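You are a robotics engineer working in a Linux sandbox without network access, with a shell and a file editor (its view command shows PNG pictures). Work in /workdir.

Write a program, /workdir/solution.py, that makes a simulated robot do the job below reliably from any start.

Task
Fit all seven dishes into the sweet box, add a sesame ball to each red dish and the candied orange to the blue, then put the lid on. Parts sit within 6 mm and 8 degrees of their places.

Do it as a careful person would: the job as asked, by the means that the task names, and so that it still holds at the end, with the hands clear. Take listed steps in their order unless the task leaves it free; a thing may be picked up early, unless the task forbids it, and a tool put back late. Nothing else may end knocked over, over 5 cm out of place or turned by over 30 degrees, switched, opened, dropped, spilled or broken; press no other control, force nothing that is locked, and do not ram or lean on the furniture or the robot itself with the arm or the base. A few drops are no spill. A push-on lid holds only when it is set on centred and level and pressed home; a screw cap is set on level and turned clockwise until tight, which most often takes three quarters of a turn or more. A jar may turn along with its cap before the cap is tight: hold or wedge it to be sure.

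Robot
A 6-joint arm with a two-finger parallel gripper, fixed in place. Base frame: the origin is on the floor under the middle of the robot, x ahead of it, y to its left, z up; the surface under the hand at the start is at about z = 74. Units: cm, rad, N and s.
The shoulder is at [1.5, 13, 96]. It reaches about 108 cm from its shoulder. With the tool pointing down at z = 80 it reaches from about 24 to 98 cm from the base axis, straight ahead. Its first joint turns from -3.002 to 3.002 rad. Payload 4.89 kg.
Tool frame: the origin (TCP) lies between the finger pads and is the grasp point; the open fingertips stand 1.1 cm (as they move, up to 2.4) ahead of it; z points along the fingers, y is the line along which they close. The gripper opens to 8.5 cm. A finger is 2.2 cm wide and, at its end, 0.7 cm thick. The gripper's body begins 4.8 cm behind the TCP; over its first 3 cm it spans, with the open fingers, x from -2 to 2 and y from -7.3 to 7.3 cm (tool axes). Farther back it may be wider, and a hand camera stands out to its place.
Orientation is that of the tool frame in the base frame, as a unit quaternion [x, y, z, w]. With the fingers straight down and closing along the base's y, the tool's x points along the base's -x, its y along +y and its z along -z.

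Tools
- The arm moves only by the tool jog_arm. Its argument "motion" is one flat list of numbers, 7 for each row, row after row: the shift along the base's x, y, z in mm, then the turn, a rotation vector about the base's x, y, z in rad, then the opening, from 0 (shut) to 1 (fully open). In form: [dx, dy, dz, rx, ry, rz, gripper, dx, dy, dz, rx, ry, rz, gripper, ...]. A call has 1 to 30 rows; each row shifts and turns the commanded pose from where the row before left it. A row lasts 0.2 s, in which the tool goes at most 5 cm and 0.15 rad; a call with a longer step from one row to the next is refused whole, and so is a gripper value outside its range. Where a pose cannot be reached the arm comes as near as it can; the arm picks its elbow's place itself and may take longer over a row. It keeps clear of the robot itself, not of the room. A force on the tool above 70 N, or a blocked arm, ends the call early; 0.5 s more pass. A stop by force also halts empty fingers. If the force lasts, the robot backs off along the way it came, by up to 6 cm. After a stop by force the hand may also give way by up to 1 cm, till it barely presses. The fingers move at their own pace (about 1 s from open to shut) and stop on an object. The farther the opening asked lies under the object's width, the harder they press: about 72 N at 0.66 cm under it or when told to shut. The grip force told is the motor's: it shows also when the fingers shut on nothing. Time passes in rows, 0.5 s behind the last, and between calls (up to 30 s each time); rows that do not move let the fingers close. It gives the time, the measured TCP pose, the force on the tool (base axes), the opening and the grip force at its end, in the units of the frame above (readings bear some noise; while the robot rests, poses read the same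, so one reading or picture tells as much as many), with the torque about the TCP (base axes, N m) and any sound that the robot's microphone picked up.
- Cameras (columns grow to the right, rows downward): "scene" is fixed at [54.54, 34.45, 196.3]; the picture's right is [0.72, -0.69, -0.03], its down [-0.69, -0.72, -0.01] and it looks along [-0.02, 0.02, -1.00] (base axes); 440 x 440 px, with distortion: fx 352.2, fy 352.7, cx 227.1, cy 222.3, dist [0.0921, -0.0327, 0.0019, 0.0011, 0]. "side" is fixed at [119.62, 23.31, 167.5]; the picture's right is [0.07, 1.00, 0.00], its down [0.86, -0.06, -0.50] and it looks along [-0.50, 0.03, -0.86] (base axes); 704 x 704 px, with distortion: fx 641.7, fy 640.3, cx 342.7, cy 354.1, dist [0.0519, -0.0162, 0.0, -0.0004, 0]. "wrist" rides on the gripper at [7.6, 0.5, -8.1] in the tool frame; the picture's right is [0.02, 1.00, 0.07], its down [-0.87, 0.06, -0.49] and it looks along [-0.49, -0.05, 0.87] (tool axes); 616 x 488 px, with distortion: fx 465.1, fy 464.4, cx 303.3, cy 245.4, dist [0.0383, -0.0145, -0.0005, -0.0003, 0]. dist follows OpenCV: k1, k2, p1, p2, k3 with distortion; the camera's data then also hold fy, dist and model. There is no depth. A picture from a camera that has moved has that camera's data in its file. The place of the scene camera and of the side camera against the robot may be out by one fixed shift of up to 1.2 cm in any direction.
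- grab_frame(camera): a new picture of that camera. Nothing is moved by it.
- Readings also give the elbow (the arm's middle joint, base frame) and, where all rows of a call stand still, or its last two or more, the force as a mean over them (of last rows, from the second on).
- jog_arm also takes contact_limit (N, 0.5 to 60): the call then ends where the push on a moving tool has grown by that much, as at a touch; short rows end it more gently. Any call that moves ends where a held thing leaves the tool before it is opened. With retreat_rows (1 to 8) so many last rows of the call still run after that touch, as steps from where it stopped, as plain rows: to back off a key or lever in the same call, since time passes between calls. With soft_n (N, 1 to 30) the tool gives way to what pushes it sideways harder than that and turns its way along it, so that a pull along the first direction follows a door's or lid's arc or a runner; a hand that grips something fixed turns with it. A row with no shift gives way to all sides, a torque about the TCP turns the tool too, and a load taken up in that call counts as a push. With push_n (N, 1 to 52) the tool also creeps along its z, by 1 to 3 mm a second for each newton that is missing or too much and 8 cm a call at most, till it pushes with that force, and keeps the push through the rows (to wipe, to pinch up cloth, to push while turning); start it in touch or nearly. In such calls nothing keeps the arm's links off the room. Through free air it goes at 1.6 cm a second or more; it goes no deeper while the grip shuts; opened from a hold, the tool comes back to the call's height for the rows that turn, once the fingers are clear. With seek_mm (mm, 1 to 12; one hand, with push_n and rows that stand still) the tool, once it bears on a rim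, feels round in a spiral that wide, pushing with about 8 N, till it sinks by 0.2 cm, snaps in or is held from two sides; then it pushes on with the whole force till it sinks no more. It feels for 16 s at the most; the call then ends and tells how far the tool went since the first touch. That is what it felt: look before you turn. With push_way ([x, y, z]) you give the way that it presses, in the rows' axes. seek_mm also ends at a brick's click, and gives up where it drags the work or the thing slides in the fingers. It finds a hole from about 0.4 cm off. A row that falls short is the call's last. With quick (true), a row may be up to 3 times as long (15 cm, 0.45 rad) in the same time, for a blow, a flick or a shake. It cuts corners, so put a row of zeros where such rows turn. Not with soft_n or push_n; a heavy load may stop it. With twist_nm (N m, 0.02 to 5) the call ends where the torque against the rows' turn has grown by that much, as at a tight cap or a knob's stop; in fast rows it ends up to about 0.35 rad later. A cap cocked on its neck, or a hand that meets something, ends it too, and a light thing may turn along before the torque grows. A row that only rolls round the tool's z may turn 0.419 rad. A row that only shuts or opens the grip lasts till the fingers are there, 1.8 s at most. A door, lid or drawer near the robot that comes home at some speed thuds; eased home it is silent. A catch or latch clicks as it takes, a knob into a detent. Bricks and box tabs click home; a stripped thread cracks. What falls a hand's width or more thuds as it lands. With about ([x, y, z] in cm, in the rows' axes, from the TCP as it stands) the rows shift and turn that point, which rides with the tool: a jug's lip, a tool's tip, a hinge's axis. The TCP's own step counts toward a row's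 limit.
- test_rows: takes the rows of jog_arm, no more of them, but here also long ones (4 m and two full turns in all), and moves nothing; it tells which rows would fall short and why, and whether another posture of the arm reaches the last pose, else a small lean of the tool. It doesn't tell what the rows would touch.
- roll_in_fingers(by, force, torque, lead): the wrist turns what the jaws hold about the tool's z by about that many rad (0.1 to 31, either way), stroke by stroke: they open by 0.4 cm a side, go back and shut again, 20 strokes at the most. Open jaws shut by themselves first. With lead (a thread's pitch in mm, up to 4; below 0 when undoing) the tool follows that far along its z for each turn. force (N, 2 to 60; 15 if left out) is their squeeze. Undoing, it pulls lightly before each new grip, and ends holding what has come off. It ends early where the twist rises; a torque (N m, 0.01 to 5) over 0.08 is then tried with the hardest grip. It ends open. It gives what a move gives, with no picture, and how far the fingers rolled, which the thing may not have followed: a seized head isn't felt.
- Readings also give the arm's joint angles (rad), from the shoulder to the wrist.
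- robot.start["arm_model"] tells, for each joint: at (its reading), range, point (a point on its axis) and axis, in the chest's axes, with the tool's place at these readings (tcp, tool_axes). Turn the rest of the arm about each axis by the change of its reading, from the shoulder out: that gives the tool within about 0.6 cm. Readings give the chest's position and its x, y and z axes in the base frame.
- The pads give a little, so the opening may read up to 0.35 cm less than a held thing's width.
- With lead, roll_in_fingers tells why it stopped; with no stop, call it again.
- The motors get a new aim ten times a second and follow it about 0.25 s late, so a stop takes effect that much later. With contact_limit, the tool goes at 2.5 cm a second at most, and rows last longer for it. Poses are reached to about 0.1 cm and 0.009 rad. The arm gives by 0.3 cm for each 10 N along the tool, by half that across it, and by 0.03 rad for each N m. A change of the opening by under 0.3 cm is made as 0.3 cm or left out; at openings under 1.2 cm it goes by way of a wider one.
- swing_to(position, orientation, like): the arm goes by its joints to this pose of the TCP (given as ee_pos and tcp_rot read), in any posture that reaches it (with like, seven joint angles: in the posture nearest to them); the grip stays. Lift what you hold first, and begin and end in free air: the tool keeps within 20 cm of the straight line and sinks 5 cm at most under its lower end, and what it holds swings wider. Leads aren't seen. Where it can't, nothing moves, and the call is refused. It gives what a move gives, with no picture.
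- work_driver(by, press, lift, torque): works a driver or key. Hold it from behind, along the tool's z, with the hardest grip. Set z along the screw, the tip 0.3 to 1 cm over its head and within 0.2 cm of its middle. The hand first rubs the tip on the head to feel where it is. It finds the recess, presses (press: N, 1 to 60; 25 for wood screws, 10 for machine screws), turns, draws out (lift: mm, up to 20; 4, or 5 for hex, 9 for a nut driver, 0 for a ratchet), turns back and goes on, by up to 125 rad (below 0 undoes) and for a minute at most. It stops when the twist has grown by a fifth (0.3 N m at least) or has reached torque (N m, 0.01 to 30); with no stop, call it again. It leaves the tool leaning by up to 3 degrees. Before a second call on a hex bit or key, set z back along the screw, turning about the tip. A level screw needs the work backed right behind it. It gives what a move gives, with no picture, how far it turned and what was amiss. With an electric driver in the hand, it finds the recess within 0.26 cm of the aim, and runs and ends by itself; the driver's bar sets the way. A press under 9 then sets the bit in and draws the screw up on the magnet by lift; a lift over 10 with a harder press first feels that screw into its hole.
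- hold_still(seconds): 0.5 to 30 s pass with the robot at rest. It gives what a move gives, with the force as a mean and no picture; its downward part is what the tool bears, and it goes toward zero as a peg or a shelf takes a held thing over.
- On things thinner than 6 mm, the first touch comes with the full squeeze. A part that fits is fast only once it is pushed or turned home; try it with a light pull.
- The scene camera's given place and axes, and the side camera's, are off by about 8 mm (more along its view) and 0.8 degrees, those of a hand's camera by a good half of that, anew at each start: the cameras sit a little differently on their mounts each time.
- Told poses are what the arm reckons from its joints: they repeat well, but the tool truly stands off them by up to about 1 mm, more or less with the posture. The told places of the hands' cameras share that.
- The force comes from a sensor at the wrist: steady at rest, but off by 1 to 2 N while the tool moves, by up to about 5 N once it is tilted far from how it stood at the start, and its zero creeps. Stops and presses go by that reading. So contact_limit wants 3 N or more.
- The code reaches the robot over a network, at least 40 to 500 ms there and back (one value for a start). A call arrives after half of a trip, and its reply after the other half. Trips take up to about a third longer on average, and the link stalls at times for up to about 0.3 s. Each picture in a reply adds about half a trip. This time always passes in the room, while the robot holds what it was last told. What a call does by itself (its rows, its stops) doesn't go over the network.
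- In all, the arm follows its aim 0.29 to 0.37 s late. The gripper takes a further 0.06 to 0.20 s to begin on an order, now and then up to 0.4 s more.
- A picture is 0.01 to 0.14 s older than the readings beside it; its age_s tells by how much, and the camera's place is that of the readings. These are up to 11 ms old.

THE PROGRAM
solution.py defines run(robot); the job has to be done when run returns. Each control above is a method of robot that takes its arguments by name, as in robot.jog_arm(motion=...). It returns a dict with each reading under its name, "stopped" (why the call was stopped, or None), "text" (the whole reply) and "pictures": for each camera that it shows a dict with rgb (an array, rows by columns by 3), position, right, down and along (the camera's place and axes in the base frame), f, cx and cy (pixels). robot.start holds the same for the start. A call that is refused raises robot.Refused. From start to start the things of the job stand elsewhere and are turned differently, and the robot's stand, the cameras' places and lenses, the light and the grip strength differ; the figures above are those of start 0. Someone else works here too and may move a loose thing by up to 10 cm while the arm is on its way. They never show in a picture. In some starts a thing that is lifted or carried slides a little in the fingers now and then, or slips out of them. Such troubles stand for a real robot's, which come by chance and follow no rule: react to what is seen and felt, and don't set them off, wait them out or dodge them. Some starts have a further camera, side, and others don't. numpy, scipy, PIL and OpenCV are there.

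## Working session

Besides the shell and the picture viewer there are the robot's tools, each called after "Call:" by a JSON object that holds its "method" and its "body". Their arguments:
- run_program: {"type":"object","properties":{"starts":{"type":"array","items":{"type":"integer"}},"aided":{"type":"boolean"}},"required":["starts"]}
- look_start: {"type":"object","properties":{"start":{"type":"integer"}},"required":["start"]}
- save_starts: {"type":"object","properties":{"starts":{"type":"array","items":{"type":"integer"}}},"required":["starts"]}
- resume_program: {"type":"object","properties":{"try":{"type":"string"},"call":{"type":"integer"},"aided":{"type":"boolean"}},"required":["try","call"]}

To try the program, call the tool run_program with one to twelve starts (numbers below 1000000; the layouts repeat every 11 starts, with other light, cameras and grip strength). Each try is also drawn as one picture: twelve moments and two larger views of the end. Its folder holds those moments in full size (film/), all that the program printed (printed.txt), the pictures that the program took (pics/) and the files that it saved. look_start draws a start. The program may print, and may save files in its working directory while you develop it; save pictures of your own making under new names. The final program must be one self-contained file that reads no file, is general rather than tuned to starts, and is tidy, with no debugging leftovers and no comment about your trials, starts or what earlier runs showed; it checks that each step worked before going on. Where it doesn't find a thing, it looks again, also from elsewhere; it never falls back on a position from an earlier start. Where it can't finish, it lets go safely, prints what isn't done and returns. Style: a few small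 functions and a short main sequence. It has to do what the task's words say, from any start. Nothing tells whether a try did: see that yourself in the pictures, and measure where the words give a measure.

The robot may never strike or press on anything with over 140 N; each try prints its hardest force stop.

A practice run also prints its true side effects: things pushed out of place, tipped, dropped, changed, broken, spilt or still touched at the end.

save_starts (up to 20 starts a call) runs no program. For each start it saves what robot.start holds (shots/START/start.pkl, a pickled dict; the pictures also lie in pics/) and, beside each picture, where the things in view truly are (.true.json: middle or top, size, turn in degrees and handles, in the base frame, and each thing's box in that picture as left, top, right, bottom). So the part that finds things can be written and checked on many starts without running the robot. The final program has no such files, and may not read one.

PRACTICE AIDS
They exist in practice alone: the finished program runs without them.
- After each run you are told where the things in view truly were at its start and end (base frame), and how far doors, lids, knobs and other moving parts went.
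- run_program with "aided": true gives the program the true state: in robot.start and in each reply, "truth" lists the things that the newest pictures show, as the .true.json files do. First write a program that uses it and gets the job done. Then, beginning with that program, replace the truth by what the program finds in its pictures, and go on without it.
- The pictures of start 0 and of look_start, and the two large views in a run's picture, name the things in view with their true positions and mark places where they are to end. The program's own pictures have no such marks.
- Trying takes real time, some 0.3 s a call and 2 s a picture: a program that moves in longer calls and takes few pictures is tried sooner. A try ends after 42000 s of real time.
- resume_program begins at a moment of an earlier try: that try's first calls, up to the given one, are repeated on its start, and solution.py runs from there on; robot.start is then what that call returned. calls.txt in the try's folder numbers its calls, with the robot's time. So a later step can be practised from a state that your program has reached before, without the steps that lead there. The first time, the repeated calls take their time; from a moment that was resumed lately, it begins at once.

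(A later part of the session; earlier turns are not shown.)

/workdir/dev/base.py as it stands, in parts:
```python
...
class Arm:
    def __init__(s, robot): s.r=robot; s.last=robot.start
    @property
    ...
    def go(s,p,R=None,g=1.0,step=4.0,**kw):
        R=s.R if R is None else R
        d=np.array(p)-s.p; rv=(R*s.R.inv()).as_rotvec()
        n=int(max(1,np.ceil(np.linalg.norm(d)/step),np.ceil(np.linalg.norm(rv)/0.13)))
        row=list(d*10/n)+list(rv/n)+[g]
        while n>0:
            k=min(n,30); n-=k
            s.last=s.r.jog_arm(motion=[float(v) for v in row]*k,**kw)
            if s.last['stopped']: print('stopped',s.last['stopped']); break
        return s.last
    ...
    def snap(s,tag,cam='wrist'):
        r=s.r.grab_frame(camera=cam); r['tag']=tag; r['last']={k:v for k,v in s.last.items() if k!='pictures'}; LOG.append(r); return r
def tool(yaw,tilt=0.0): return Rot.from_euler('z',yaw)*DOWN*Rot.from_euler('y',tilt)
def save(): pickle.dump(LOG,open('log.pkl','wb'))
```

Call:
{"method": "run_program", "body": {"starts": [1]}}

```text
start 1: the program ran to its end; ended at 152 s after 114 calls; force stops 0; side effects: none; picture: runs/005_start1/film.png
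truly, at the start (base frame, cm): large dish middle [79.5, 36.1, 76.4], turned 163.0 degrees; large dish middle [93.6, 9.3, 76.4], turned -152.0 degrees; medium dish middle [38.2, 13.7, 76.4], turned -45.0 degrees; small dish middle [60.9, 15.8, 76.4], turned 157.0 degrees; small dish middle [23.4, 32.6, 76.4], turned 132.0 degrees; square dish middle [68.8, 7.0, 76.4], turned -80.0 degrees; slanted dish middle [57.2, -2.5, 76.4], turned -63.0 degrees; sesame ball middle [17.0, 72.4, 76.6], turned -77.0 degrees; sesame ball middle [36.6, 42.9, 76.6], turned 48.0 degrees; candied orange middle [26.1, 63.2, 75.8], turned -166.0 degrees; box lid middle [47.5, 69.2, 78.4], turned -111.0 degrees
truly, at the end (base frame, cm): large dish middle [79.5, 36.1, 76.4], turned 163.0 degrees; large dish middle [93.6, 9.3, 76.4], turned -152.0 degrees; medium dish middle [38.2, 13.7, 76.4], turned -45.0 degrees; small dish middle [60.9, 15.8, 76.4], turned 157.0 degrees; small dish middle [23.4, 32.6, 76.4], turned 132.0 degrees; square dish middle [68.8, 7.0, 76.4], turned -80.0 degrees; slanted dish middle [57.2, -2.5, 76.4], turned -63.0 degrees; sesame ball middle [17.0, 72.4, 76.6], turned -77.0 degrees; sesame ball middle [36.6, 42.9, 76.6], turned 48.0 degrees; candied orange middle [26.1, 63.2, 75.8], turned -166.0 degrees; box lid middle [47.5, 69.2, 78.4], turned -111.0 degrees; sweet box middle [50.9, 33.3, 75.9], turned -55.0 degrees
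0027] | [-0.03 -0.    0.01] [ 0.      0.     -0.0027]
x+100 [-0.06  0.02 -0.06] [-0.0003  0.002  -0.0027] | [-0.09  0.02 -0.05] [ 0.      0.     -0.0027]
x-100 [-0.06  0.02 -0.01] [-0.0014 -0.0043 -0.0027] | [-0.03  0.02 -0.02] [ 0.      0.     -0.0027]
x+100 [-0.04  0.05  0.02] [-0.0003  0.002  -0.0027] | [-0.08  0.05  0.02] [ 0.      0.     -0.0027]
x-100 [-0.04  0.04  0.02] [-0.0017 -0.0023 -0.0027] | [-0.03  0.03  0.02] [ 0.      0.     -0.0027]
stopped stopped in row 18: the force on the tool changed by as much as was asked; the commanded pose now lies on the row's line, as far along as the tool got
1 8.51 [49.01, 11.96, 76.02] [-0.1, -0.1, 0.4] 0.2
stopped stopped in row 12: the force on the tool changed by as much as was asked; the commanded pose now lies on the row's line, as far along as the tool got
0.6 5.13 [48.95, 11.97, 76.99] [-0.5, -0.2, -0.1] 0.0
stopped stopped in row 11: the force on the tool changed by as much as was asked; the commanded pose now lies on the row's line, as far along as the tool got
0.45 3.84 [48.93, 12.07, 77.22] [-0.1, -0.3, 0.6] 0.0
stopped stopped in row 11: the force on the tool changed by as much as was asked; the commanded pose now lies on the row's line, as far along as the tool got
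0.3 2.51 [48.98, 11.97, 77.33] [-0.8, -0.4, 0.9] 0.1
stopped stopped in row 11: the force on the tool changed by as much as was asked; the commanded pose now lies on the row's line, as far along as the tool got
0.15 1.25 [49.03, 11.97, 77.37] [-0.4, -0.5, 1.4] 0.0
stopped stopped in row 11: the force on the tool changed by as much as was asked; the commanded pose now lies on the row's line, as far along as the tool got
0.04 0.27 [49.0, 12.04, 77.35] [-0.1, -0.2, 0.7] 0.0
stopped stopped in row 10: the force on the tool changed by as much as was asked; the commanded pose now lies on the row's line, as far along as the tool got
0 0.0 [49.0, 12.05, 77.32] [-0.9, -0.1, 0.9] 74.9
time: 150.6
ee_pos: [49.0, 12.05, 77.32]
tcp_rot: [-0.153, 0.988, 0.0, 0.0]
ft_force: [-0.9, -0.1, 0.9]
ft_torque: [0.03, -0.08, 0.0]
gripper_width: 0.0
gripper_force: 74.9
joint angles: [-0.031, 0.339, 0.0, 2.313, 2.649, 1.571, -0.34]
elbow: [20.13, 0.3, 136.11]
joints allow a turn about the tool's z of: [3.316, -2.618]
chest position: [0.01, 0.0, 96.0]
chest axes: [[1.0, 0.0, 0.0], [0.0, 1.0, 0.0], [0.0, 0.0, 1.0]]
stopped in row 10: the force on the tool changed by as much as was asked; the commanded pose now lies on the row's line, as far along as the tool got
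```

```bash
cd /workdir && head -64 $(ls -d runs/* | tail -1)/printed.txt | cut -c1-200
```

```text
go (array([ 0.  , -0.02, -0.04]), array([0.0017, 0.0023, 0.001 ]))
hold (array([-0.04,  0.03, -0.02]), array([0.   , 0.   , 0.001]))
hold (array([-0.04,  0.03, -0.02]), array([0.   , 0.   , 0.001]))
hold (array([-0.05,  0.04, -0.02]), array([0.   , 0.   , 0.001]))
zero [-0.05  0.03 -0.02] [0.    0.    0.001] | [-0.05  0.04 -0.02] [0.    0.    0.001]
zero [-0.05  0.03 -0.02] [0.    0.    0.001] | [-0.05  0.03 -0.02] [0.    0.    0.001]
zero [-0.05  0.04 -0.02] [0.    0.    0.001] | [-0.05  0.03 -0.02] [0.    0.    0.001]
x+.3 [-0.08  0.04 -0.02] [0.    0.    0.001] | [-0.08  0.03 -0.02] [0.    0.    0.001]
x+.3 [-0.11  0.04 -0.02] [0.    0.    0.001] | [ 0.    0.01 -0.04] [0.    0.    0.001]
x+.3 [-0.03  0.01 -0.04] [0.    0.    0.001] | [-0.03  0.01 -0.04] [0.    0.    0.001]
x+.3 [-0.05  0.01 -0.04] [0.    0.    0.001] | [-0.06  0.01 -0.04] [0.    0.    0.001]
x-1 [-0.04  0.02 -0.03] [0.    0.    0.001] | [-0.04  0.02 -0.03] [0.    0.    0.001]
x-1 [-0.05  0.07 -0.03] [ 0.0003 -0.002  -0.0009] | [-0.05  0.07 -0.03] [ 0.      0.     -0.0009]
x-1 [-0.07 -0.02 -0.03] [ 0.0003 -0.002  -0.0009] | [-0.07 -0.02 -0.04] [ 0.      0.     -0.0009]
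x-1 [ 0.03 -0.02 -0.04] [ 0.      0.     -0.0009] | [ 0.03 -0.02 -0.04] [ 0.      0.     -0.0009]
y+.5 [-0.09 -0.03 -0.04] [ 0.      0.     -0.0009] | [-0.09 -0.03 -0.04] [ 0.      0.     -0.0009]
y+.5 [-0.06  0.03 -0.04] [ 0.      0.     -0.0009] | [-0.06  0.03 -0.04] [ 0.      0.     -0.0009]
y+.5 [-0.06 -0.03 -0.04] [ 0.      0.     -0.0009] | [-0.06 -0.02 -0.04] [ 0.      0.     -0.0009]
rz [-0.06 -0.02 -0.04] [ 0.      0.     -0.0049] | [-0.06 -0.03 -0.04] [ 0.      0.     -0.0049]
rz [-0.05  0.06 -0.03] [0.     0.     0.0013] | [-0.05  0.06 -0.03] [0.     0.     0.0013]
rz [-0.05  0.06 -0.03] [ 0.      0.     -0.0027] | [-0.06  0.06 -0.03] [ 0.      0.     -0.0027]
z-5 [-0.04 -0.01  0.02] [ 0.      0.     -0.0027] | [-0.05 -0.03 -0.01] [ 0.      0.     -0.0027]
z-5 [-0.04 -0.03 -0.03] [ 0.      0.     -0.0027] | [-0.04 -0.03 -0.01] [ 0.      0.     -0.0027]
z-5 [-0.06 -0.02 -0.02] [ 0.      0.     -0.0027] | [-0.05 -0.02 -0.01] [ 0.      0.     -0.0027]
z-5 [-0.05 -0.   -0.02] [ 0.      0.     -0.0027] | [-0.05 -0.   -0.02] [ 0.      0.     -0.0027]
z-5 [-0.03 -0.01  0.06] [ 0.      0.     -0.0027] | [-0.04 -0.01  0.07] [ 0.      0.     -0.0027]
z-5 [-0.03 -0.02  0.06] [ 0.      0.     -0.0027] | [-0.04 -0.02  0.07] [ 0.      0.     -0.0027]
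z+5 [-0.06 -0.    0.04] [ 0.0003 -0.002  -0.0027] | [-0.06 -0.    0.03] [ 0.      0.     -0.0027]
z+5 [-0.06 -0.01 -0.02] [ 0.      0.     -0.0027] | [-0.05 -0.01 -0.03] [ 0.      0.     -0.0027]
z+5 [-0.05 -0.02  0.  ] [ 0.0003 -0.002  -0.0027] | [-0.05 -0.02 -0.01] [ 0.      0.     -0.0027]
z+5 [-0.08 -0.02 -0.01] [ 0.      0.     -0.0027] | [-0.07 -0.02 -0.02] [ 0.      0.     -0.0027]
z+5 [-0.07 -0.    0.02] [ 0.0003 -0.002  -0.0027] | [-0.07 -0.    0.  ] [ 0.      0.     -0.0027]
z+5 [-0.09 -0.01  0.02] [ 0.      0.     -0.0027] | [-0.07 -0.01  0.01] [ 0.      0.     -0.0027]
z-30 [-0.04  0.01  0.01] [ 0.      0.     -0.0027] | [-0.05  0.01  0.03] [ 0.      0.     -0.0027]
z+30 [-0.08  0.01  0.04] [ 0.0003 -0.002  -0.0027] | [-0.06  0.01  0.02] [ 0.      0.     -0.0027]
z-30 [-0.05 -0.    0.  ] [ 0.      0.     -0.0027] | [-0.06 -0.    0.02] [ 0.      0.     -0.0027]
z+30 [-0.06 -0.    0.02] [ 0.0003 -0.002  -0.0027] | [-0.05 -0.    0.  ] [ 0.      0.     -0.0027]
z-30c [-0.03  0.01  0.  ] [ 0.      0.     -0.0027] | [-0.04  0.01  0.01] [ 0.      0.     -0.0027]
z+30 [-0.07  0.03  0.04] [ 0.0003 -0.002  -0.0027] | [-0.05  0.03  0.03] [ 0.      0.     -0.0027]
z-30c [-0.03  0.02  0.03] [ 0.      0.     -0.0027] | [-0.04  0.01  0.04] [ 0.      0.     -0.0027]
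z+30 [-0.05 -0.    0.03] [ 0.0003 -0.002  -0.0027] | [-0.03 -0.    0.01] [ 0.      0.     -0.0027]
x+100 [-0.06  0.02 -0.06] [-0.0003  0.002  -0.0027] | [-0.09  0.02 -0.05] [ 0.      0.     -0.0027]
x-100 [-0.06  0.02 -0.01] [-0.0014 -0.0043 -0.0027] | [-0.03  0.02 -0.02] [ 0.      0.     -0.0027]
x+100 [-0.04  0.05  0.02] [-0.0003  0.002  -0.0027] | [-0.08  0.05  0.02] [ 0.      0.     -0.0027]
x-100 [-0.04  0.04  0.02] [-0.0017 -0.0023 -0.0027] | [-0.03  0.03  0.02] [ 0.      0.     -0.0027]
stopped stopped in row 18: the force on the tool changed by as much as was asked; the commanded pose now lies on the row's line, as far along as the tool got
1 8.51 [49.01, 11.96, 76.02] [-0.1, -0.1, 0.4] 0.2
stopped stopped in row 12: the force on the tool changed by as much as was asked; the commanded pose now lies on the row's line, as far along as the tool got
0.6 5.13 [48.95, 11.97, 76.99] [-0.5, -0.2, -0.1] 0.0
stopped stopped in row 11: the force on the tool changed by as much as was asked; the commanded pose now lies on the row's line, as far along as the tool got
0.45 3.84 [48.93, 12.07, 77.22] [-0.1, -0.3, 0.6] 0.0
stopped stopped in row 11: the force on the tool changed by as much as was asked; the commanded pose now lies on the row's line, as far along as the tool got
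0.3 2.51 [48.98, 11.97, 77.33] [-0.8, -0.4, 0.9] 0.1
stopped stopped in row 11: the force on the tool changed by as much as was asked; the commanded pose now lies on the row's line, as far along as the tool got
0.15 1.25 [49.03, 11.97, 77.37] [-0.4, -0.5, 1.4] 0.0
stopped stopped in row 11: the force on the tool changed by as much as was asked; the commanded pose now lies on the row's line, as far along as the tool got
0.04 0.27 [49.0, 12.04, 77.35] [-0.1, -0.2, 0.7] 0.0
stopped stopped in row 10: the force on the tool changed by as much as was asked; the commanded pose now lies on the row's line, as far along as the tool got
0 0.0 [49.0, 12.05, 77.32] [-0.9, -0.1, 0.9] 74.9
time: 150.6
ee_pos: [49.0, 12.05, 77.32]
tcp_rot: [-0.153, 0.988, 0.0, 0.0]
ft_force: [-0.9, -0.1, 0.9]
ft_torque: [0.03, -0.08, 0.0]
```

```bash
cd /workdir && python3 - <<'EOF'
s=open('dev/base.py').read()
s=s.replace("def __init__(s, robot): s.r=robot; s.last=robot.start","def __init__(s, robot): s.r=robot; s.last=robot.start; s.ap=s.p; s.aR=s.R")
s=s.replace("R=s.R if R is None else R\n        d=np.array(p)-s.p; rv=(R*s.R.inv()).as_rotvec()","R=s.aR if R is None else R\n        d=np.array(p)-s.ap; rv=(R*s.aR.inv()).as_rotvec(); s.ap=np.array(p,float); s.aR=R")
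s=s.replace("print('stopped',s.last['stopped']); break","print('stopped',s.last['stopped'][:90],s.last['ee_pos'],s.last['ft_force']); u=d/np.linalg.norm(d); s.ap=s.ap+u*((s.p-s.ap)@u); break")
s=s.replace("        r=s.r.grab_frame","        s.last=s.r.hold_still(seconds=0.5); r=s.r.grab_frame")
open('dev/base.py','w').write(s)
EOF
cat dev/base.py > solution.py; cat >> solution.py <<'EOF'
def run(robot):
    a=Arm(robot); np.set_printoptions(suppress=True,linewidth=200)
    def grip(w): a.last=robot.jog_arm(motion=[0,0,0,0,0,0,w/8.5]); return a.last['gripper_width'],a.last['gripper_force']
    Z=74.9; up=np.array([0,0,1.])
    B=np.array([50.915,33.315,Z+0.8]); by=-0.9553
    def vec(ang): return np.array([np.cos(ang),np.sin(ang),0])
    a.go([45,0,95],tool(0))
    for w in [8.5,5,3.9,2,0.3]: grip(w); a.snap('w%.1f'%w)
    a.snap('side','side')
    # large dish by hypotenuse
    def dish(c,yaw,off,tyaw,tpos,flip,tag):
        g=np.array([*c,Z+3-1.3+2.44])-vec(yaw+np.pi/2)*off; R=tool(yaw+flip)
        a.go(a.ap+up*5,g=.24);a.go(g+up*8,R,g=0.24); a.go(g+up*3,R,g=0.24); a.snap(tag+' pre'); a.go(g,R,g=0.24,step=.5,contact_limit=5); print(tag,grip(0),a.last['ft_force'])
        a.go(g+up*6,R,g=0); a.snap(tag+' held'); print(a.last['gripper_width'],a.last['ft_force'],a.last['ft_torque'])
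        R=tool(tyaw+flip); g=tpos+up*(3-1.3+2.44)
        a.go(g+up*5,R,g=0); a.go(g+up*3.5,R,g=0); a.snap(tag+' hover'); a.go(g-up*.3,R,g=0,step=.3,contact_limit=4); a.snap(tag+' down'); print(a.last['ee_pos'],g,a.last['ft_force'])
        print(grip(1.4)); a.go(g+up*8,R,g=1.4/8.5); r=a.snap(tag+' after'); print([t for t in r['truth'] if t['name'].startswith(tag)])
    dish([79.55,36.1],np.radians(162.76),4.4-.15,by,B-vec(by+np.pi/2)*9.05,np.pi,'large')
    sq=B+vec(by+np.pi/2)*4.65
    dish([68.82,7.02],np.radians(10),3.05,by+np.pi/4,sq-vec(by+3*np.pi/4)*3.05,0,'square')
    for tag,c,h,ws,to,yaw,fl in [('ball',[36.65,42.9],0.9,[4.5,4.15,3.8,3.45],B-vec(by+np.pi/2)*5.6,by+np.pi/2,.3),('orange',[26.15,63.2],.5,[4.6,4.25,3.9,3.55],sq,by+np.pi/2,.3)]:
        R=tool(0.8); g=np.array([*c,Z+h+2.3])
        a.go(g+up*10,R,g=.65); a.go(g,R,g=.65); a.snap(tag+' pre')
        for w in ws: print(tag,w,grip(w),a.last['ft_force'])
        a.go(g+up*6,R,g=w/8.5); a.snap(tag+' held'); print(a.last['gripper_width'],a.last['gripper_force'],a.last['ft_force'])
        g=to+up*(h+2.3+fl); R=tool(yaw)
        a.go(g+up*6,R,g=w/8.5); a.go(g-up*.3,R,g=w/8.5,step=.2,contact_limit=3); print(g,a.last['gripper_width'],a.last['gripper_force']); a.snap(tag+' down')
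        print(grip(w+.6),a.last['ft_force']); a.go(g+up*8,R,g=(w+.6)/8.5); a.snap(tag+' after')
    g=np.array([47.535,69.2,Z+5.3+2.42]); R=tool(-1.9344+np.pi)
    a.go(a.ap+up*5,g=.6); a.go(g+up*6,R,g=.6); a.snap('lid pre'); a.go(g,R,g=.6); print('lid',grip(0)); a.go(g+up*7,R,g=0); a.snap('lid held'); print(a.last['ft_force'])
    g=B+up*(5.3+2.42); R=tool(by+np.pi/2); a.go(g+up*6,R,g=0); a.snap('lid hover'); a.go(g-up*.5,R,g=0,step=.3,contact_limit=8); print(g); grip(5); a.go(g+up*15,R,g=1); a.snap('end')
    save()
EOF
```

```text
(no output)
```

Call:
{"method": "run_program", "body": {"starts": [1], "aided": true}}

```text
start 1: the program ran to its end; ended at 162 s after 117 calls; force stops 0; side effects: none; picture: runs/006_start1/film.png
truly, at the start (base frame, cm): large dish middle [79.5, 36.1, 76.4], turned 163.0 degrees; large dish middle [93.6, 9.3, 76.4], turned -152.0 degrees; medium dish middle [38.2, 13.7, 76.4], turned -45.0 degrees; small dish middle [60.9, 15.8, 76.4], turned 157.0 degrees; small dish middle [23.4, 32.6, 76.4], turned 132.0 degrees; square dish middle [68.8, 7.0, 76.4], turned -80.0 degrees; slanted dish middle [57.2, -2.5, 76.4], turned -63.0 degrees; sesame ball middle [17.0, 72.4, 76.6], turned -77.0 degrees; sesame ball middle [36.6, 42.9, 76.6], turned 48.0 degrees; candied orange middle [26.1, 63.2, 75.8], turned -166.0 degrees; box lid middle [47.5, 69.2, 78.4], turned -111.0 degrees
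truly, at the end (base frame, cm): large dish middle [79.5, 36.1, 76.4], turned 163.0 degrees; large dish middle [93.6, 9.3, 76.4], turned -152.0 degrees; medium dish middle [38.2, 13.7, 76.4], turned -45.0 degrees; small dish middle [60.9, 15.8, 76.4], turned 157.0 degrees; small dish middle [23.4, 32.6, 76.4], turned 132.0 degrees; square dish middle [68.8, 7.0, 76.4], turned -80.0 degrees; slanted dish middle [57.2, -2.5, 76.4], turned -63.0 degrees; sesame ball middle [17.0, 72.4, 76.6], turned -77.0 degrees; sesame ball middle [36.6, 42.9, 76.6], turned 48.0 degrees; candied orange middle [26.1, 63.2, 75.8], turned -166.0 degrees; box lid middle [47.5, 69.3, 78.4], turned -111.0 degrees; sweet box middle [50.9, 33.3, 75.9], turned -55.0 degrees
stopped stopped in row 4: the force on the tool changed by as much as was asked; the commanded pos [50.69, 77.25, 82.06] [-0.4, -0.1, 0.7]
large (0.0, 74.4) [0.4, 0.1, -0.3]
0.0 [-0.1, -0.3, -0.5] [0.04, -0.02, 0.0]
[13.46, 65.26, 79.6] [43.52579277 28.08985727 79.84      ] [-0.4, -0.2, -0.1]
(1.41, 0.1)
[{'name': 'large dish', 'centre': [79.5, 36.1, 76.4], 'size': [16.3, 8.8, 3.0], 'yaw': 163.0, 'tilt': 0, 'foot_top_z': [74.9, 77.9]}, {'name': 'large dish', 'centre': [93.6, 9.3, 76.4], 'size': [16.3, 8.8, 3.0], 'yaw': -152.0, 'tilt': 0, 'foot_top_z': [74.9, 77.9]}]
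stopped stopped in row 6: the force on the tool changed by as much as was asked; the commanded pos [39.28, 41.24, 80.24] [-0.3, -0.3, 0.6]
square (0.0, 67.6) [-0.2, -0.1, -0.1]
0.0 [-0.7, -0.2, -0.5] [0.02, -0.09, -0.01]
[24.13, 70.2, 79.68] [54.19595341 32.99365767 79.84      ] [-0.2, -0.3, -0.2]
(1.41, 0.2)
[{'name': 'square dish', 'centre': [68.8, 7.0, 76.4], 'size': [6.4, 6.4, 3.0], 'yaw': -80.0, 'tilt': 0, 'foot_top_z': [74.9, 77.9]}]
ball 4.5 (4.52, 0.0) [-0.1, -0.3, -0.5]
ball 4.15 (4.22, 0.0) [-0.1, -0.1, -0.3]
ball 3.8 (3.8, 0.1) [0.0, -0.2, -0.4]
ball 3.45 (3.5, 0.1) [0.0, -0.2, -0.4]
3.53 0.2 [0.1, -0.4, -0.6]
[46.34267288 30.08176251 79.2       ] 3.5 0.1
(4.1, 0.0) [-0.3, -0.3, 0.0]
orange 4.6 (4.6, 0.0) [-0.1, 0.2, -0.1]
orange 4.25 (4.33, 0.1) [0.1, -0.4, 0.1]
orange 3.9 (3.91, 0.1) [0.4, -0.4, -0.3]
orange 3.55 (3.53, 0.0) [0.3, -0.4, 0.0]
3.53 0.1 [-0.1, -0.1, -0.3]
[54.71166449 35.99974185 78.8       ] 3.53 0.0
(4.1, 0.0) [-0.5, -0.1, 0.2]
lid (0.0, 74.8)
[0.0, -0.3, -0.1]
[50.915 33.315 83.42 ]
```

```bash
cd /workdir && head -16 $(ls -d runs/* | tail -1)/printed.txt | cut -c1-300; cat > dev/mont.py <<'EOF'
import pickle,cv2,numpy as np,sys
L=pickle.load(open(sys.argv[1]+'/log.pkl','rb'))
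ims=[]
for i,l in enumerate(L):
    im=cv2.resize(list(l['pictures'].values())[0]['rgb'][:,:,::-1],(308,244),interpolation=cv2.INTER_AREA); cv2.putText(im,f"{i} {l['tag']}",(3,14),0,.5,(255,255,255),1); ims.append(im)
while len(ims)%6: ims.append(ims[0]*0)
cv2.imwrite('dev/a.png',np.vstack([np.hstack(ims[k:k+6]) for k in range(0,len(ims),6)]))
EOF
python3 dev/mont.py $(ls -d runs/* | tail -1)
```

```text
stopped stopped in row 4: the force on the tool changed by as much as was asked; the commanded pos [50.69, 77.25, 82.06] [-0.4, -0.1, 0.7]
large (0.0, 74.4) [0.4, 0.1, -0.3]
0.0 [-0.1, -0.3, -0.5] [0.04, -0.02, 0.0]
[13.46, 65.26, 79.6] [43.52579277 28.08985727 79.84      ] [-0.4, -0.2, -0.1]
(1.41, 0.1)
[{'name': 'large dish', 'centre': [79.5, 36.1, 76.4], 'size': [16.3, 8.8, 3.0], 'yaw': 163.0, 'tilt': 0, 'foot_top_z': [74.9, 77.9]}, {'name': 'large dish', 'centre': [93.6, 9.3, 76.4], 'size': [16.3, 8.8, 3.0], 'yaw': -152.0, 'tilt': 0, 'foot_top_z': [74.9, 77.9]}]
stopped stopped in row 6: the force on the tool changed by as much as was asked; the commanded pos [39.28, 41.24, 80.24] [-0.3, -0.3, 0.6]
square (0.0, 67.6) [-0.2, -0.1, -0.1]
0.0 [-0.7, -0.2, -0.5] [0.02, -0.09, -0.01]
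[24.13, 70.2, 79.68] [54.19595341 32.99365767 79.84      ] [-0.2, -0.3, -0.2]
(1.41, 0.2)
[{'name': 'square dish', 'centre': [68.8, 7.0, 76.4], 'size': [6.4, 6.4, 3.0], 'yaw': -80.0, 'tilt': 0, 'foot_top_z': [74.9, 77.9]}]
ball 4.5 (4.52, 0.0) [-0.1, -0.3, -0.5]
ball 4.15 (4.22, 0.0) [-0.1, -0.1, -0.3]
ball 3.8 (3.8, 0.1) [0.0, -0.2, -0.4]
ball 3.45 (3.5, 0.1) [0.0, -0.2, -0.4]
```

View /workdir/dev/a.png

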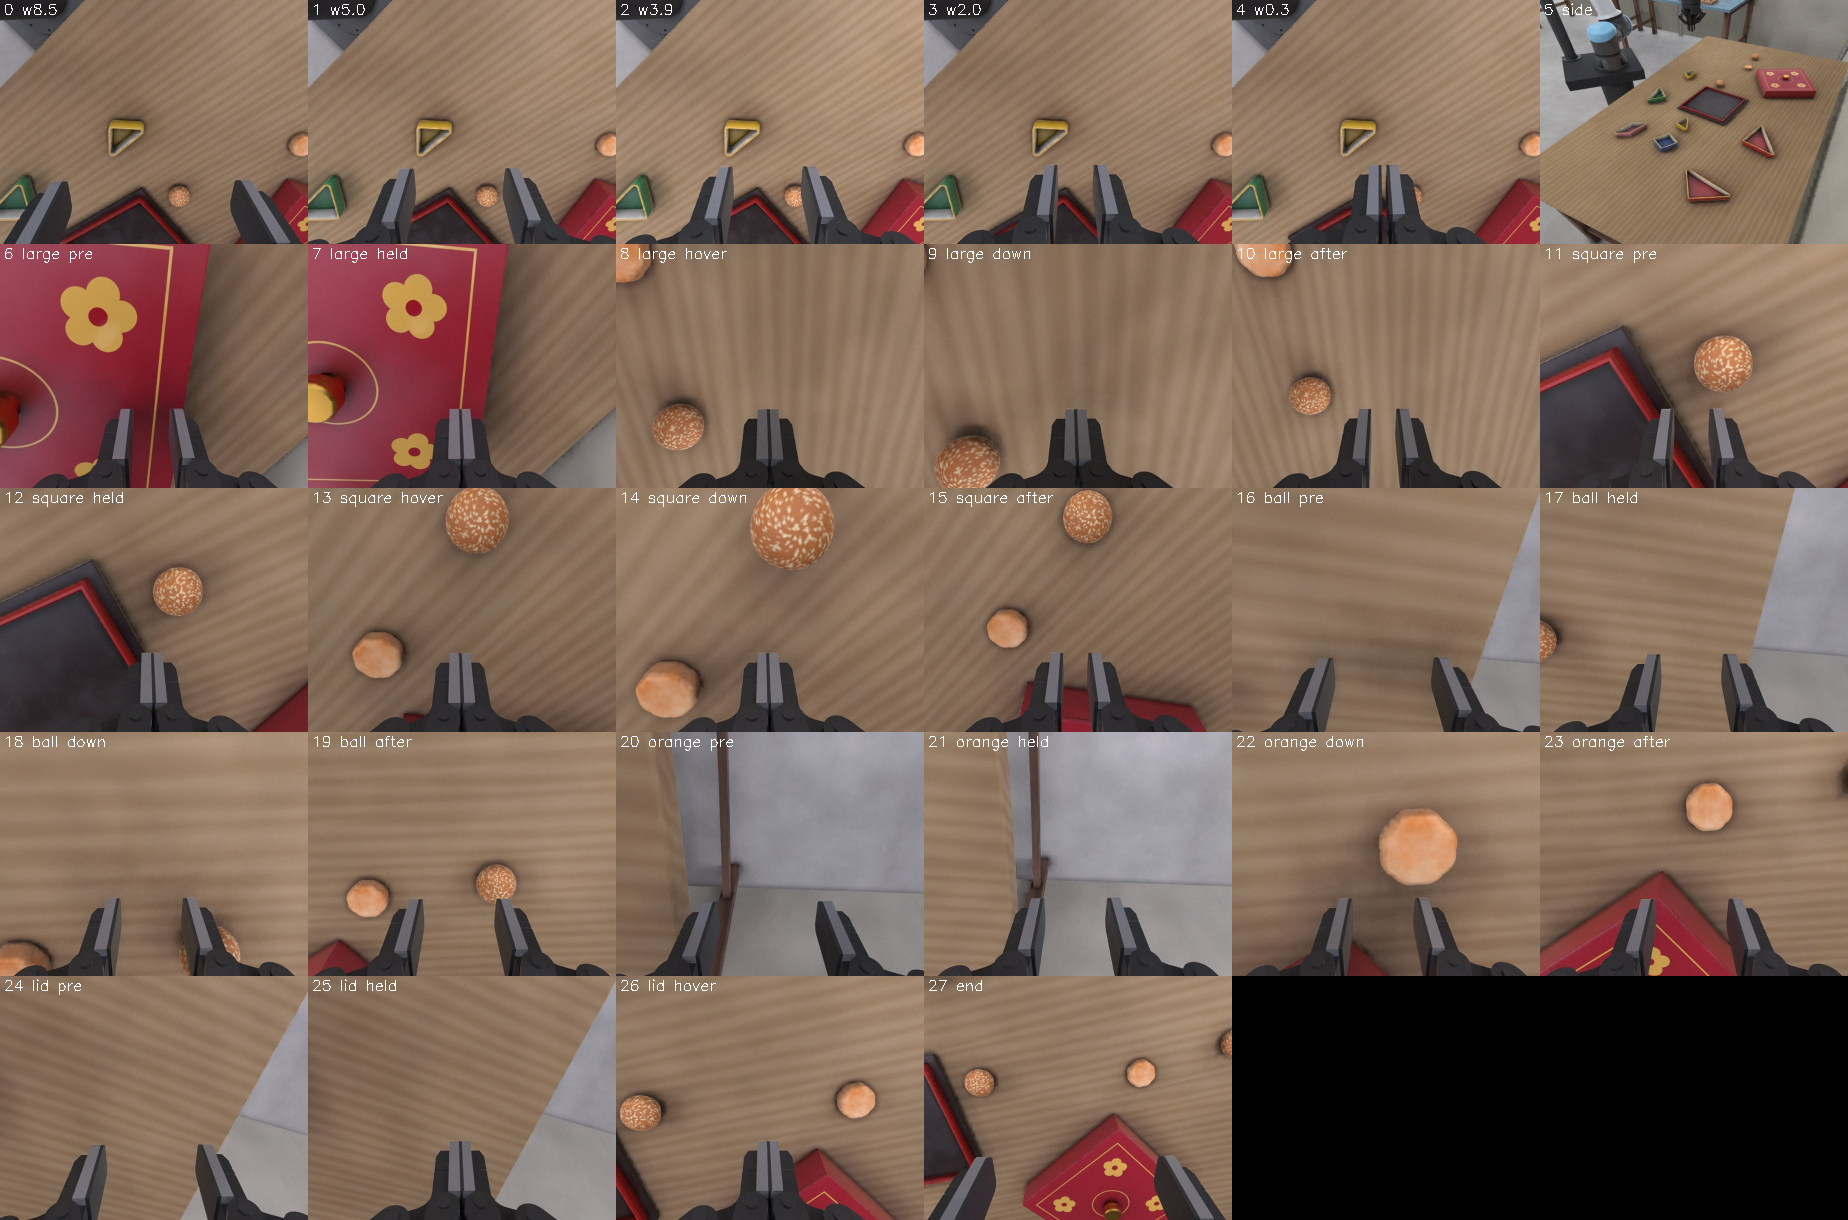

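```bash
cd /workdir && head -5 runs/006_start1/calls.txt; python3 -c "
import pickle
L=pickle.load(open('runs/006_start1/log.pkl','rb'))
print(L[0]['last']['text']); print(L[6]['last']['ee_pos'])"; sed -n 7,26p dev/base.py
```

```text
1 1.1 s jog_arm
2 2.1 s jog_arm
3 3.3 s hold_still
4 3.5 s grab_frame
5 5.2 s jog_arm
time: 3.3
ee_pos: [14.8, 37.07, 100.79]
tcp_rot: [0.0, 1.0, 0.0, 0.0]
ft_force: [-0.3, 0.3, 0.0]
mean force: [-0.46, 0.27, -0.07]
ft_torque: [-0.04, -0.01, 0.02]
gripper_width: 8.51
gripper_force: 0.1
joint angles: [0.977, -0.279, 0.0, 2.157, 1.878, 1.571, 0.979]
elbow: [-1.11, -9.3, 136.89]
chest position: [0.01, 0.0, 96.0]
chest axes: [[1.0, 0.0, 0.0], [0.0, 1.0, 0.0], [0.0, 0.0, 1.0]]
[50.68, 77.25, 82.75]
class Arm:
    def __init__(s, robot): s.r=robot; s.last=robot.start; s.ap=s.p; s.aR=s.R
    @property
    def p(s): return np.array(s.last['ee_pos'])
    @property
    def R(s): return Rot.from_quat(s.last['tcp_rot'])
    def go(s,p,R=None,g=1.0,step=4.0,**kw):
        R=s.aR if R is None else R
        d=np.array(p)-s.ap; rv=(R*s.aR.inv()).as_rotvec(); s.ap=np.array(p,float); s.aR=R
        n=int(max(1,np.ceil(np.linalg.norm(d)/step),np.ceil(np.linalg.norm(rv)/0.13)))
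        row=list(d*10/n)+list(rv/n)+[g]
        while n>0:
            k=min(n,30); n-=k
            s.last=s.r.jog_arm(motion=[float(v) for v in row]*k,**kw)
            if s.last['stopped']: print('stopped',s.last['stopped'][:90],s.last['ee_pos'],s.last['ft_force']); u=d/np.linalg.norm(d); s.ap=s.ap+u*((s.p-s.ap)@u); break
        return s.last
    def err(s,p,R): return np.round(s.p-p,3), np.round((s.R*R.inv()).as_rotvec(),4)
    def snap(s,tag,cam='wrist'):
        s.last=s.r.hold_still(seconds=0.5); r=s.r.grab_frame(camera=cam); r['tag']=tag; r['last']={k:v for k,v in s.last.items() if k!='pictures'}; LOG.append(r); return r
def tool(yaw,tilt=0.0): return Rot.from_euler('z',yaw)*DOWN*Rot.from_euler('y',tilt)
```

```bash
cd /workdir && cp solution.py dev/exp3.py; cat dev/base.py > solution.py; cat >> solution.py <<'EOF'
def run(robot):
    a=Arm(robot)
    print(robot.test_rows(motion=[345/14,-424/14,-66/14,0,0,0,1]*14)['text'])
    print(a.go([45,0,95],tool(0))['text'])
EOF
```

```text
(no output)
```

Call:
{"method": "run_program", "body": {"starts": [1], "aided": true}}

```text
start 1: the program ran to its end; ended at 1 s after 2 calls; force stops 0; side effects: none; picture: runs/007_start1/film.png
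truly, at the start (base frame, cm): large dish middle [79.5, 36.1, 76.4], turned 163.0 degrees; large dish middle [93.6, 9.3, 76.4], turned -152.0 degrees; medium dish middle [38.2, 13.7, 76.4], turned -45.0 degrees; small dish middle [60.9, 15.8, 76.4], turned 157.0 degrees; small dish middle [23.4, 32.6, 76.4], turned 132.0 degrees; square dish middle [68.8, 7.0, 76.4], turned -80.0 degrees; slanted dish middle [57.2, -2.5, 76.4], turned -63.0 degrees; sesame ball middle [17.0, 72.4, 76.6], turned -77.0 degrees; sesame ball middle [36.6, 42.9, 76.6], turned 48.0 degrees; candied orange middle [26.1, 63.2, 75.8], turned -166.0 degrees; box lid middle [47.5, 69.2, 78.4], turned -111.0 degrees
truly, at the end (base frame, cm): large dish middle [79.5, 36.1, 76.4], turned 163.0 degrees; large dish middle [93.6, 9.3, 76.4], turned -152.0 degrees; medium dish middle [38.2, 13.7, 76.4], turned -45.0 degrees; small dish middle [60.9, 15.8, 76.4], turned 157.0 degrees; small dish middle [23.4, 32.6, 76.4], turned 132.0 degrees; square dish middle [68.8, 7.0, 76.4], turned -80.0 degrees; slanted dish middle [57.2, -2.5, 76.4], turned -63.0 degrees; sesame ball middle [17.0, 72.4, 76.6], turned -77.0 degrees; sesame ball middle [36.6, 42.9, 76.6], turned 48.0 degrees; candied orange middle [26.1, 63.2, 75.8], turned -166.0 degrees; box lid middle [47.5, 69.2, 78.4], turned -111.0 degrees; sweet box middle [50.9, 33.3, 75.9], turned -55.0 degrees
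would fall short: row 2, 3, 4, 5, 6, 7, 8, 9, 10, 11, 12, 13, 14 (row 2: the arm would meet the robot's body; short by 1.0 cm and 0.0 rad; another posture of the arm reaches the last pose)
time: 1.3
ee_pos: [14.8, 37.04, 100.77]
tcp_rot: [0.0, 1.0, 0.002, -0.001]
ft_force: [-0.4, -0.1, 0.0]
ft_torque: [0.0, -0.05, 0.02]
gripper_width: 8.51
gripper_force: 0.0
joint angles: [0.976, -0.281, 0.0, 2.159, 1.88, 1.567, 0.976]
elbow: [-1.21, -9.41, 136.81]
out of reach, approached as far as the arm can: row 2 (row 2: the arm would meet the robot's body; short by 0.9 cm and 0.0 rad)
joints allow a turn about the tool's z of: [1.92, -4.014]
chest position: [0.01, 0.0, 96.0]
chest axes: [[1.0, 0.0, 0.0], [0.0, 1.0, 0.0], [0.0, 0.0, 1.0]]
```

```bash
cd /workdir && sed -e 's/a.go(\[45,0,95\],tool(0))/a.go([30,50,95]); a.go([70,10,90],tool(1.5))/' -e "s/^            if s.last\['stopped'\]/            assert 'out of reach' not in s.last['text'], (save(),s.last['text'])\n&/" -e 's/np.radians(162.76),4.4-.15,by,B-vec(by+np.pi\/2)\*9.05,np.pi/np.radians(162.76),4.4-.15,by,B-vec(by+np.pi\/2)*9.05,np.pi/' dev/exp3.py > solution.py
```

```text
(no output)
```

Call:
{"method": "run_program", "body": {"starts": [1], "aided": true}}

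```text
start 1: the program ran to its end; ended at 164 s after 116 calls; force stops 0; side effects: sweet square was dropped, not set down; picture: runs/008_start1/film.png
truly, at the start (base frame, cm): large dish middle [79.5, 36.1, 76.4], turned 163.0 degrees; large dish middle [93.6, 9.3, 76.4], turned -152.0 degrees; medium dish middle [38.2, 13.7, 76.4], turned -45.0 degrees; small dish middle [60.9, 15.8, 76.4], turned 157.0 degrees; small dish middle [23.4, 32.6, 76.4], turned 132.0 degrees; square dish middle [68.8, 7.0, 76.4], turned -80.0 degrees; slanted dish middle [57.2, -2.5, 76.4], turned -63.0 degrees; sesame ball middle [17.0, 72.4, 76.6], turned -77.0 degrees; sesame ball middle [36.6, 42.9, 76.6], turned 48.0 degrees; candied orange middle [26.1, 63.2, 75.8], turned -166.0 degrees; box lid middle [47.5, 69.2, 78.4], turned -111.0 degrees
truly, at the end (base frame, cm): large dish middle [47.1, 30.5, 77.1], turned -54.0 degrees; large dish middle [93.6, 9.3, 76.4], turned -152.0 degrees; medium dish middle [38.2, 13.7, 76.4], turned -45.0 degrees; small dish middle [60.9, 15.8, 76.4], turned 157.0 degrees; small dish middle [23.4, 32.6, 76.4], turned 132.0 degrees; square dish middle [55.0, 36.3, 77.1], turned -100.0 degrees; slanted dish middle [57.2, -2.5, 76.4], turned -63.0 degrees; sesame ball middle [17.0, 72.4, 76.6], turned -77.0 degrees; sesame ball middle [46.4, 30.1, 77.7], turned 35.0 degrees; candied orange middle [55.2, 36.2, 76.9], turned -169.0 degrees; box lid middle [51.0, 33.4, 79.1], turned -145.0 degrees; sweet box middle [50.9, 33.3, 75.9], turned -55.0 degrees
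large (0.34, 88.9) [0.4, 0.3, 0.3]
0.34 [-0.1, 0.2, -1.5] [0.0, -0.02, -0.01]
stopped stopped in row 13: the force on the tool changed by as much as was asked; the commanded po [43.63, 28.07, 79.95] [-0.2, 0.0, -1.6]
[43.62, 28.07, 79.96] [43.52579277 28.08985727 79.84      ] [-0.2, 0.1, -1.7]
(1.41, 0.3)
[{'name': 'large dish', 'centre': [47.0, 30.5, 77.1], 'size': [16.3, 8.8, 3.0], 'yaw': -54.0, 'tilt': 0, 'foot_top_z': [75.7, 78.6]}, {'name': 'large dish', 'centre': [93.6, 9.3, 76.4], 'size': [16.3, 8.8, 3.0], 'yaw': -152.0, 'tilt': 0, 'foot_top_z': [74.9, 77.9]}]
square (0.34, 89.0) [-0.5, 0.0, -0.1]
0.34 [-0.4, -0.2, -1.3] [0.02, -0.06, 0.0]
stopped stopped in row 13: the force on the tool changed by as much as was asked; the commanded po [54.32, 33.02, 79.9] [-0.2, -0.1, -1.0]
[54.32, 33.02, 79.91] [54.19595341 32.99365767 79.84      ] [-0.3, -0.2, -1.0]
(1.41, 0.3)
[{'name': 'square dish', 'centre': [54.7, 36.0, 77.1], 'size': [6.4, 6.4, 3.0], 'yaw': -100.0, 'tilt': 0, 'foot_top_z': [75.7, 78.6]}]
ball 4.5 (4.56, 0.1) [-0.1, -0.5, 0.0]
ball 4.15 (4.14, 0.5) [-0.1, -0.3, -0.1]
ball 3.8 (3.76, 0.0) [-0.2, -0.3, 0.1]
ball 3.45 (3.61, 10.4) [0.0, -0.5, 0.6]
3.57 10.1 [-0.6, -0.3, -0.3]
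stopped stopped in row 30: the force on the tool changed by as much as was asked; the commanded po [46.47, 30.17, 79.35] [-0.2, -0.1, 0.1]
[46.34267288 30.08176251 79.2       ] 3.57 9.5
(4.07, 0.1) [-0.2, -0.2, 0.2]
orange 4.6 (4.6, 0.1) [-0.1, -0.5, -0.1]
orange 4.25 (4.29, 0.1) [0.0, -0.3, -0.3]
orange 3.9 (3.88, 0.0) [-0.1, -0.5, -0.4]
orange 3.55 (3.65, 10.2) [0.2, -0.1, 0.3]
3.65 10.8 [0.0, -0.2, -0.5]
stopped stopped in row 30: the force on the tool changed by as much as was asked; the commanded po [54.86, 36.09, 78.94] [0.2, -0.4, 0.2]
[54.71166449 35.99974185 78.8       ] 3.65 8.5
(4.1, 0.1) [0.4, -0.8, 0.0]
lid (2.77, 94.1)
[-0.3, -0.4, -2.1]
stopped stopped in row 22: the force on the tool changed by as much as was asked; the commanded po [51.02, 33.36, 83.38] [-0.7, -0.4, 0.4]
[50.915 33.315 83.42 ]
```

```bash
cd /workdir && head -8 $(ls -d runs/* | tail -1)/printed.txt | cut -c1-300; python3 dev/mont.py $(ls -d runs/* | tail -1)
```

```text
large (0.34, 88.9) [0.4, 0.3, 0.3]
0.34 [-0.1, 0.2, -1.5] [0.0, -0.02, -0.01]
stopped stopped in row 13: the force on the tool changed by as much as was asked; the commanded po [43.63, 28.07, 79.95] [-0.2, 0.0, -1.6]
[43.62, 28.07, 79.96] [43.52579277 28.08985727 79.84      ] [-0.2, 0.1, -1.7]
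(1.41, 0.3)
[{'name': 'large dish', 'centre': [47.0, 30.5, 77.1], 'size': [16.3, 8.8, 3.0], 'yaw': -54.0, 'tilt': 0, 'foot_top_z': [75.7, 78.6]}, {'name': 'large dish', 'centre': [93.6, 9.3, 76.4], 'size': [16.3, 8.8, 3.0], 'yaw': -152.0, 'tilt': 0, 'foot_top_z': [74.9, 77.9]}]
square (0.34, 89.0) [-0.5, 0.0, -0.1]
0.34 [-0.4, -0.2, -1.3] [0.02, -0.06, 0.0]
```

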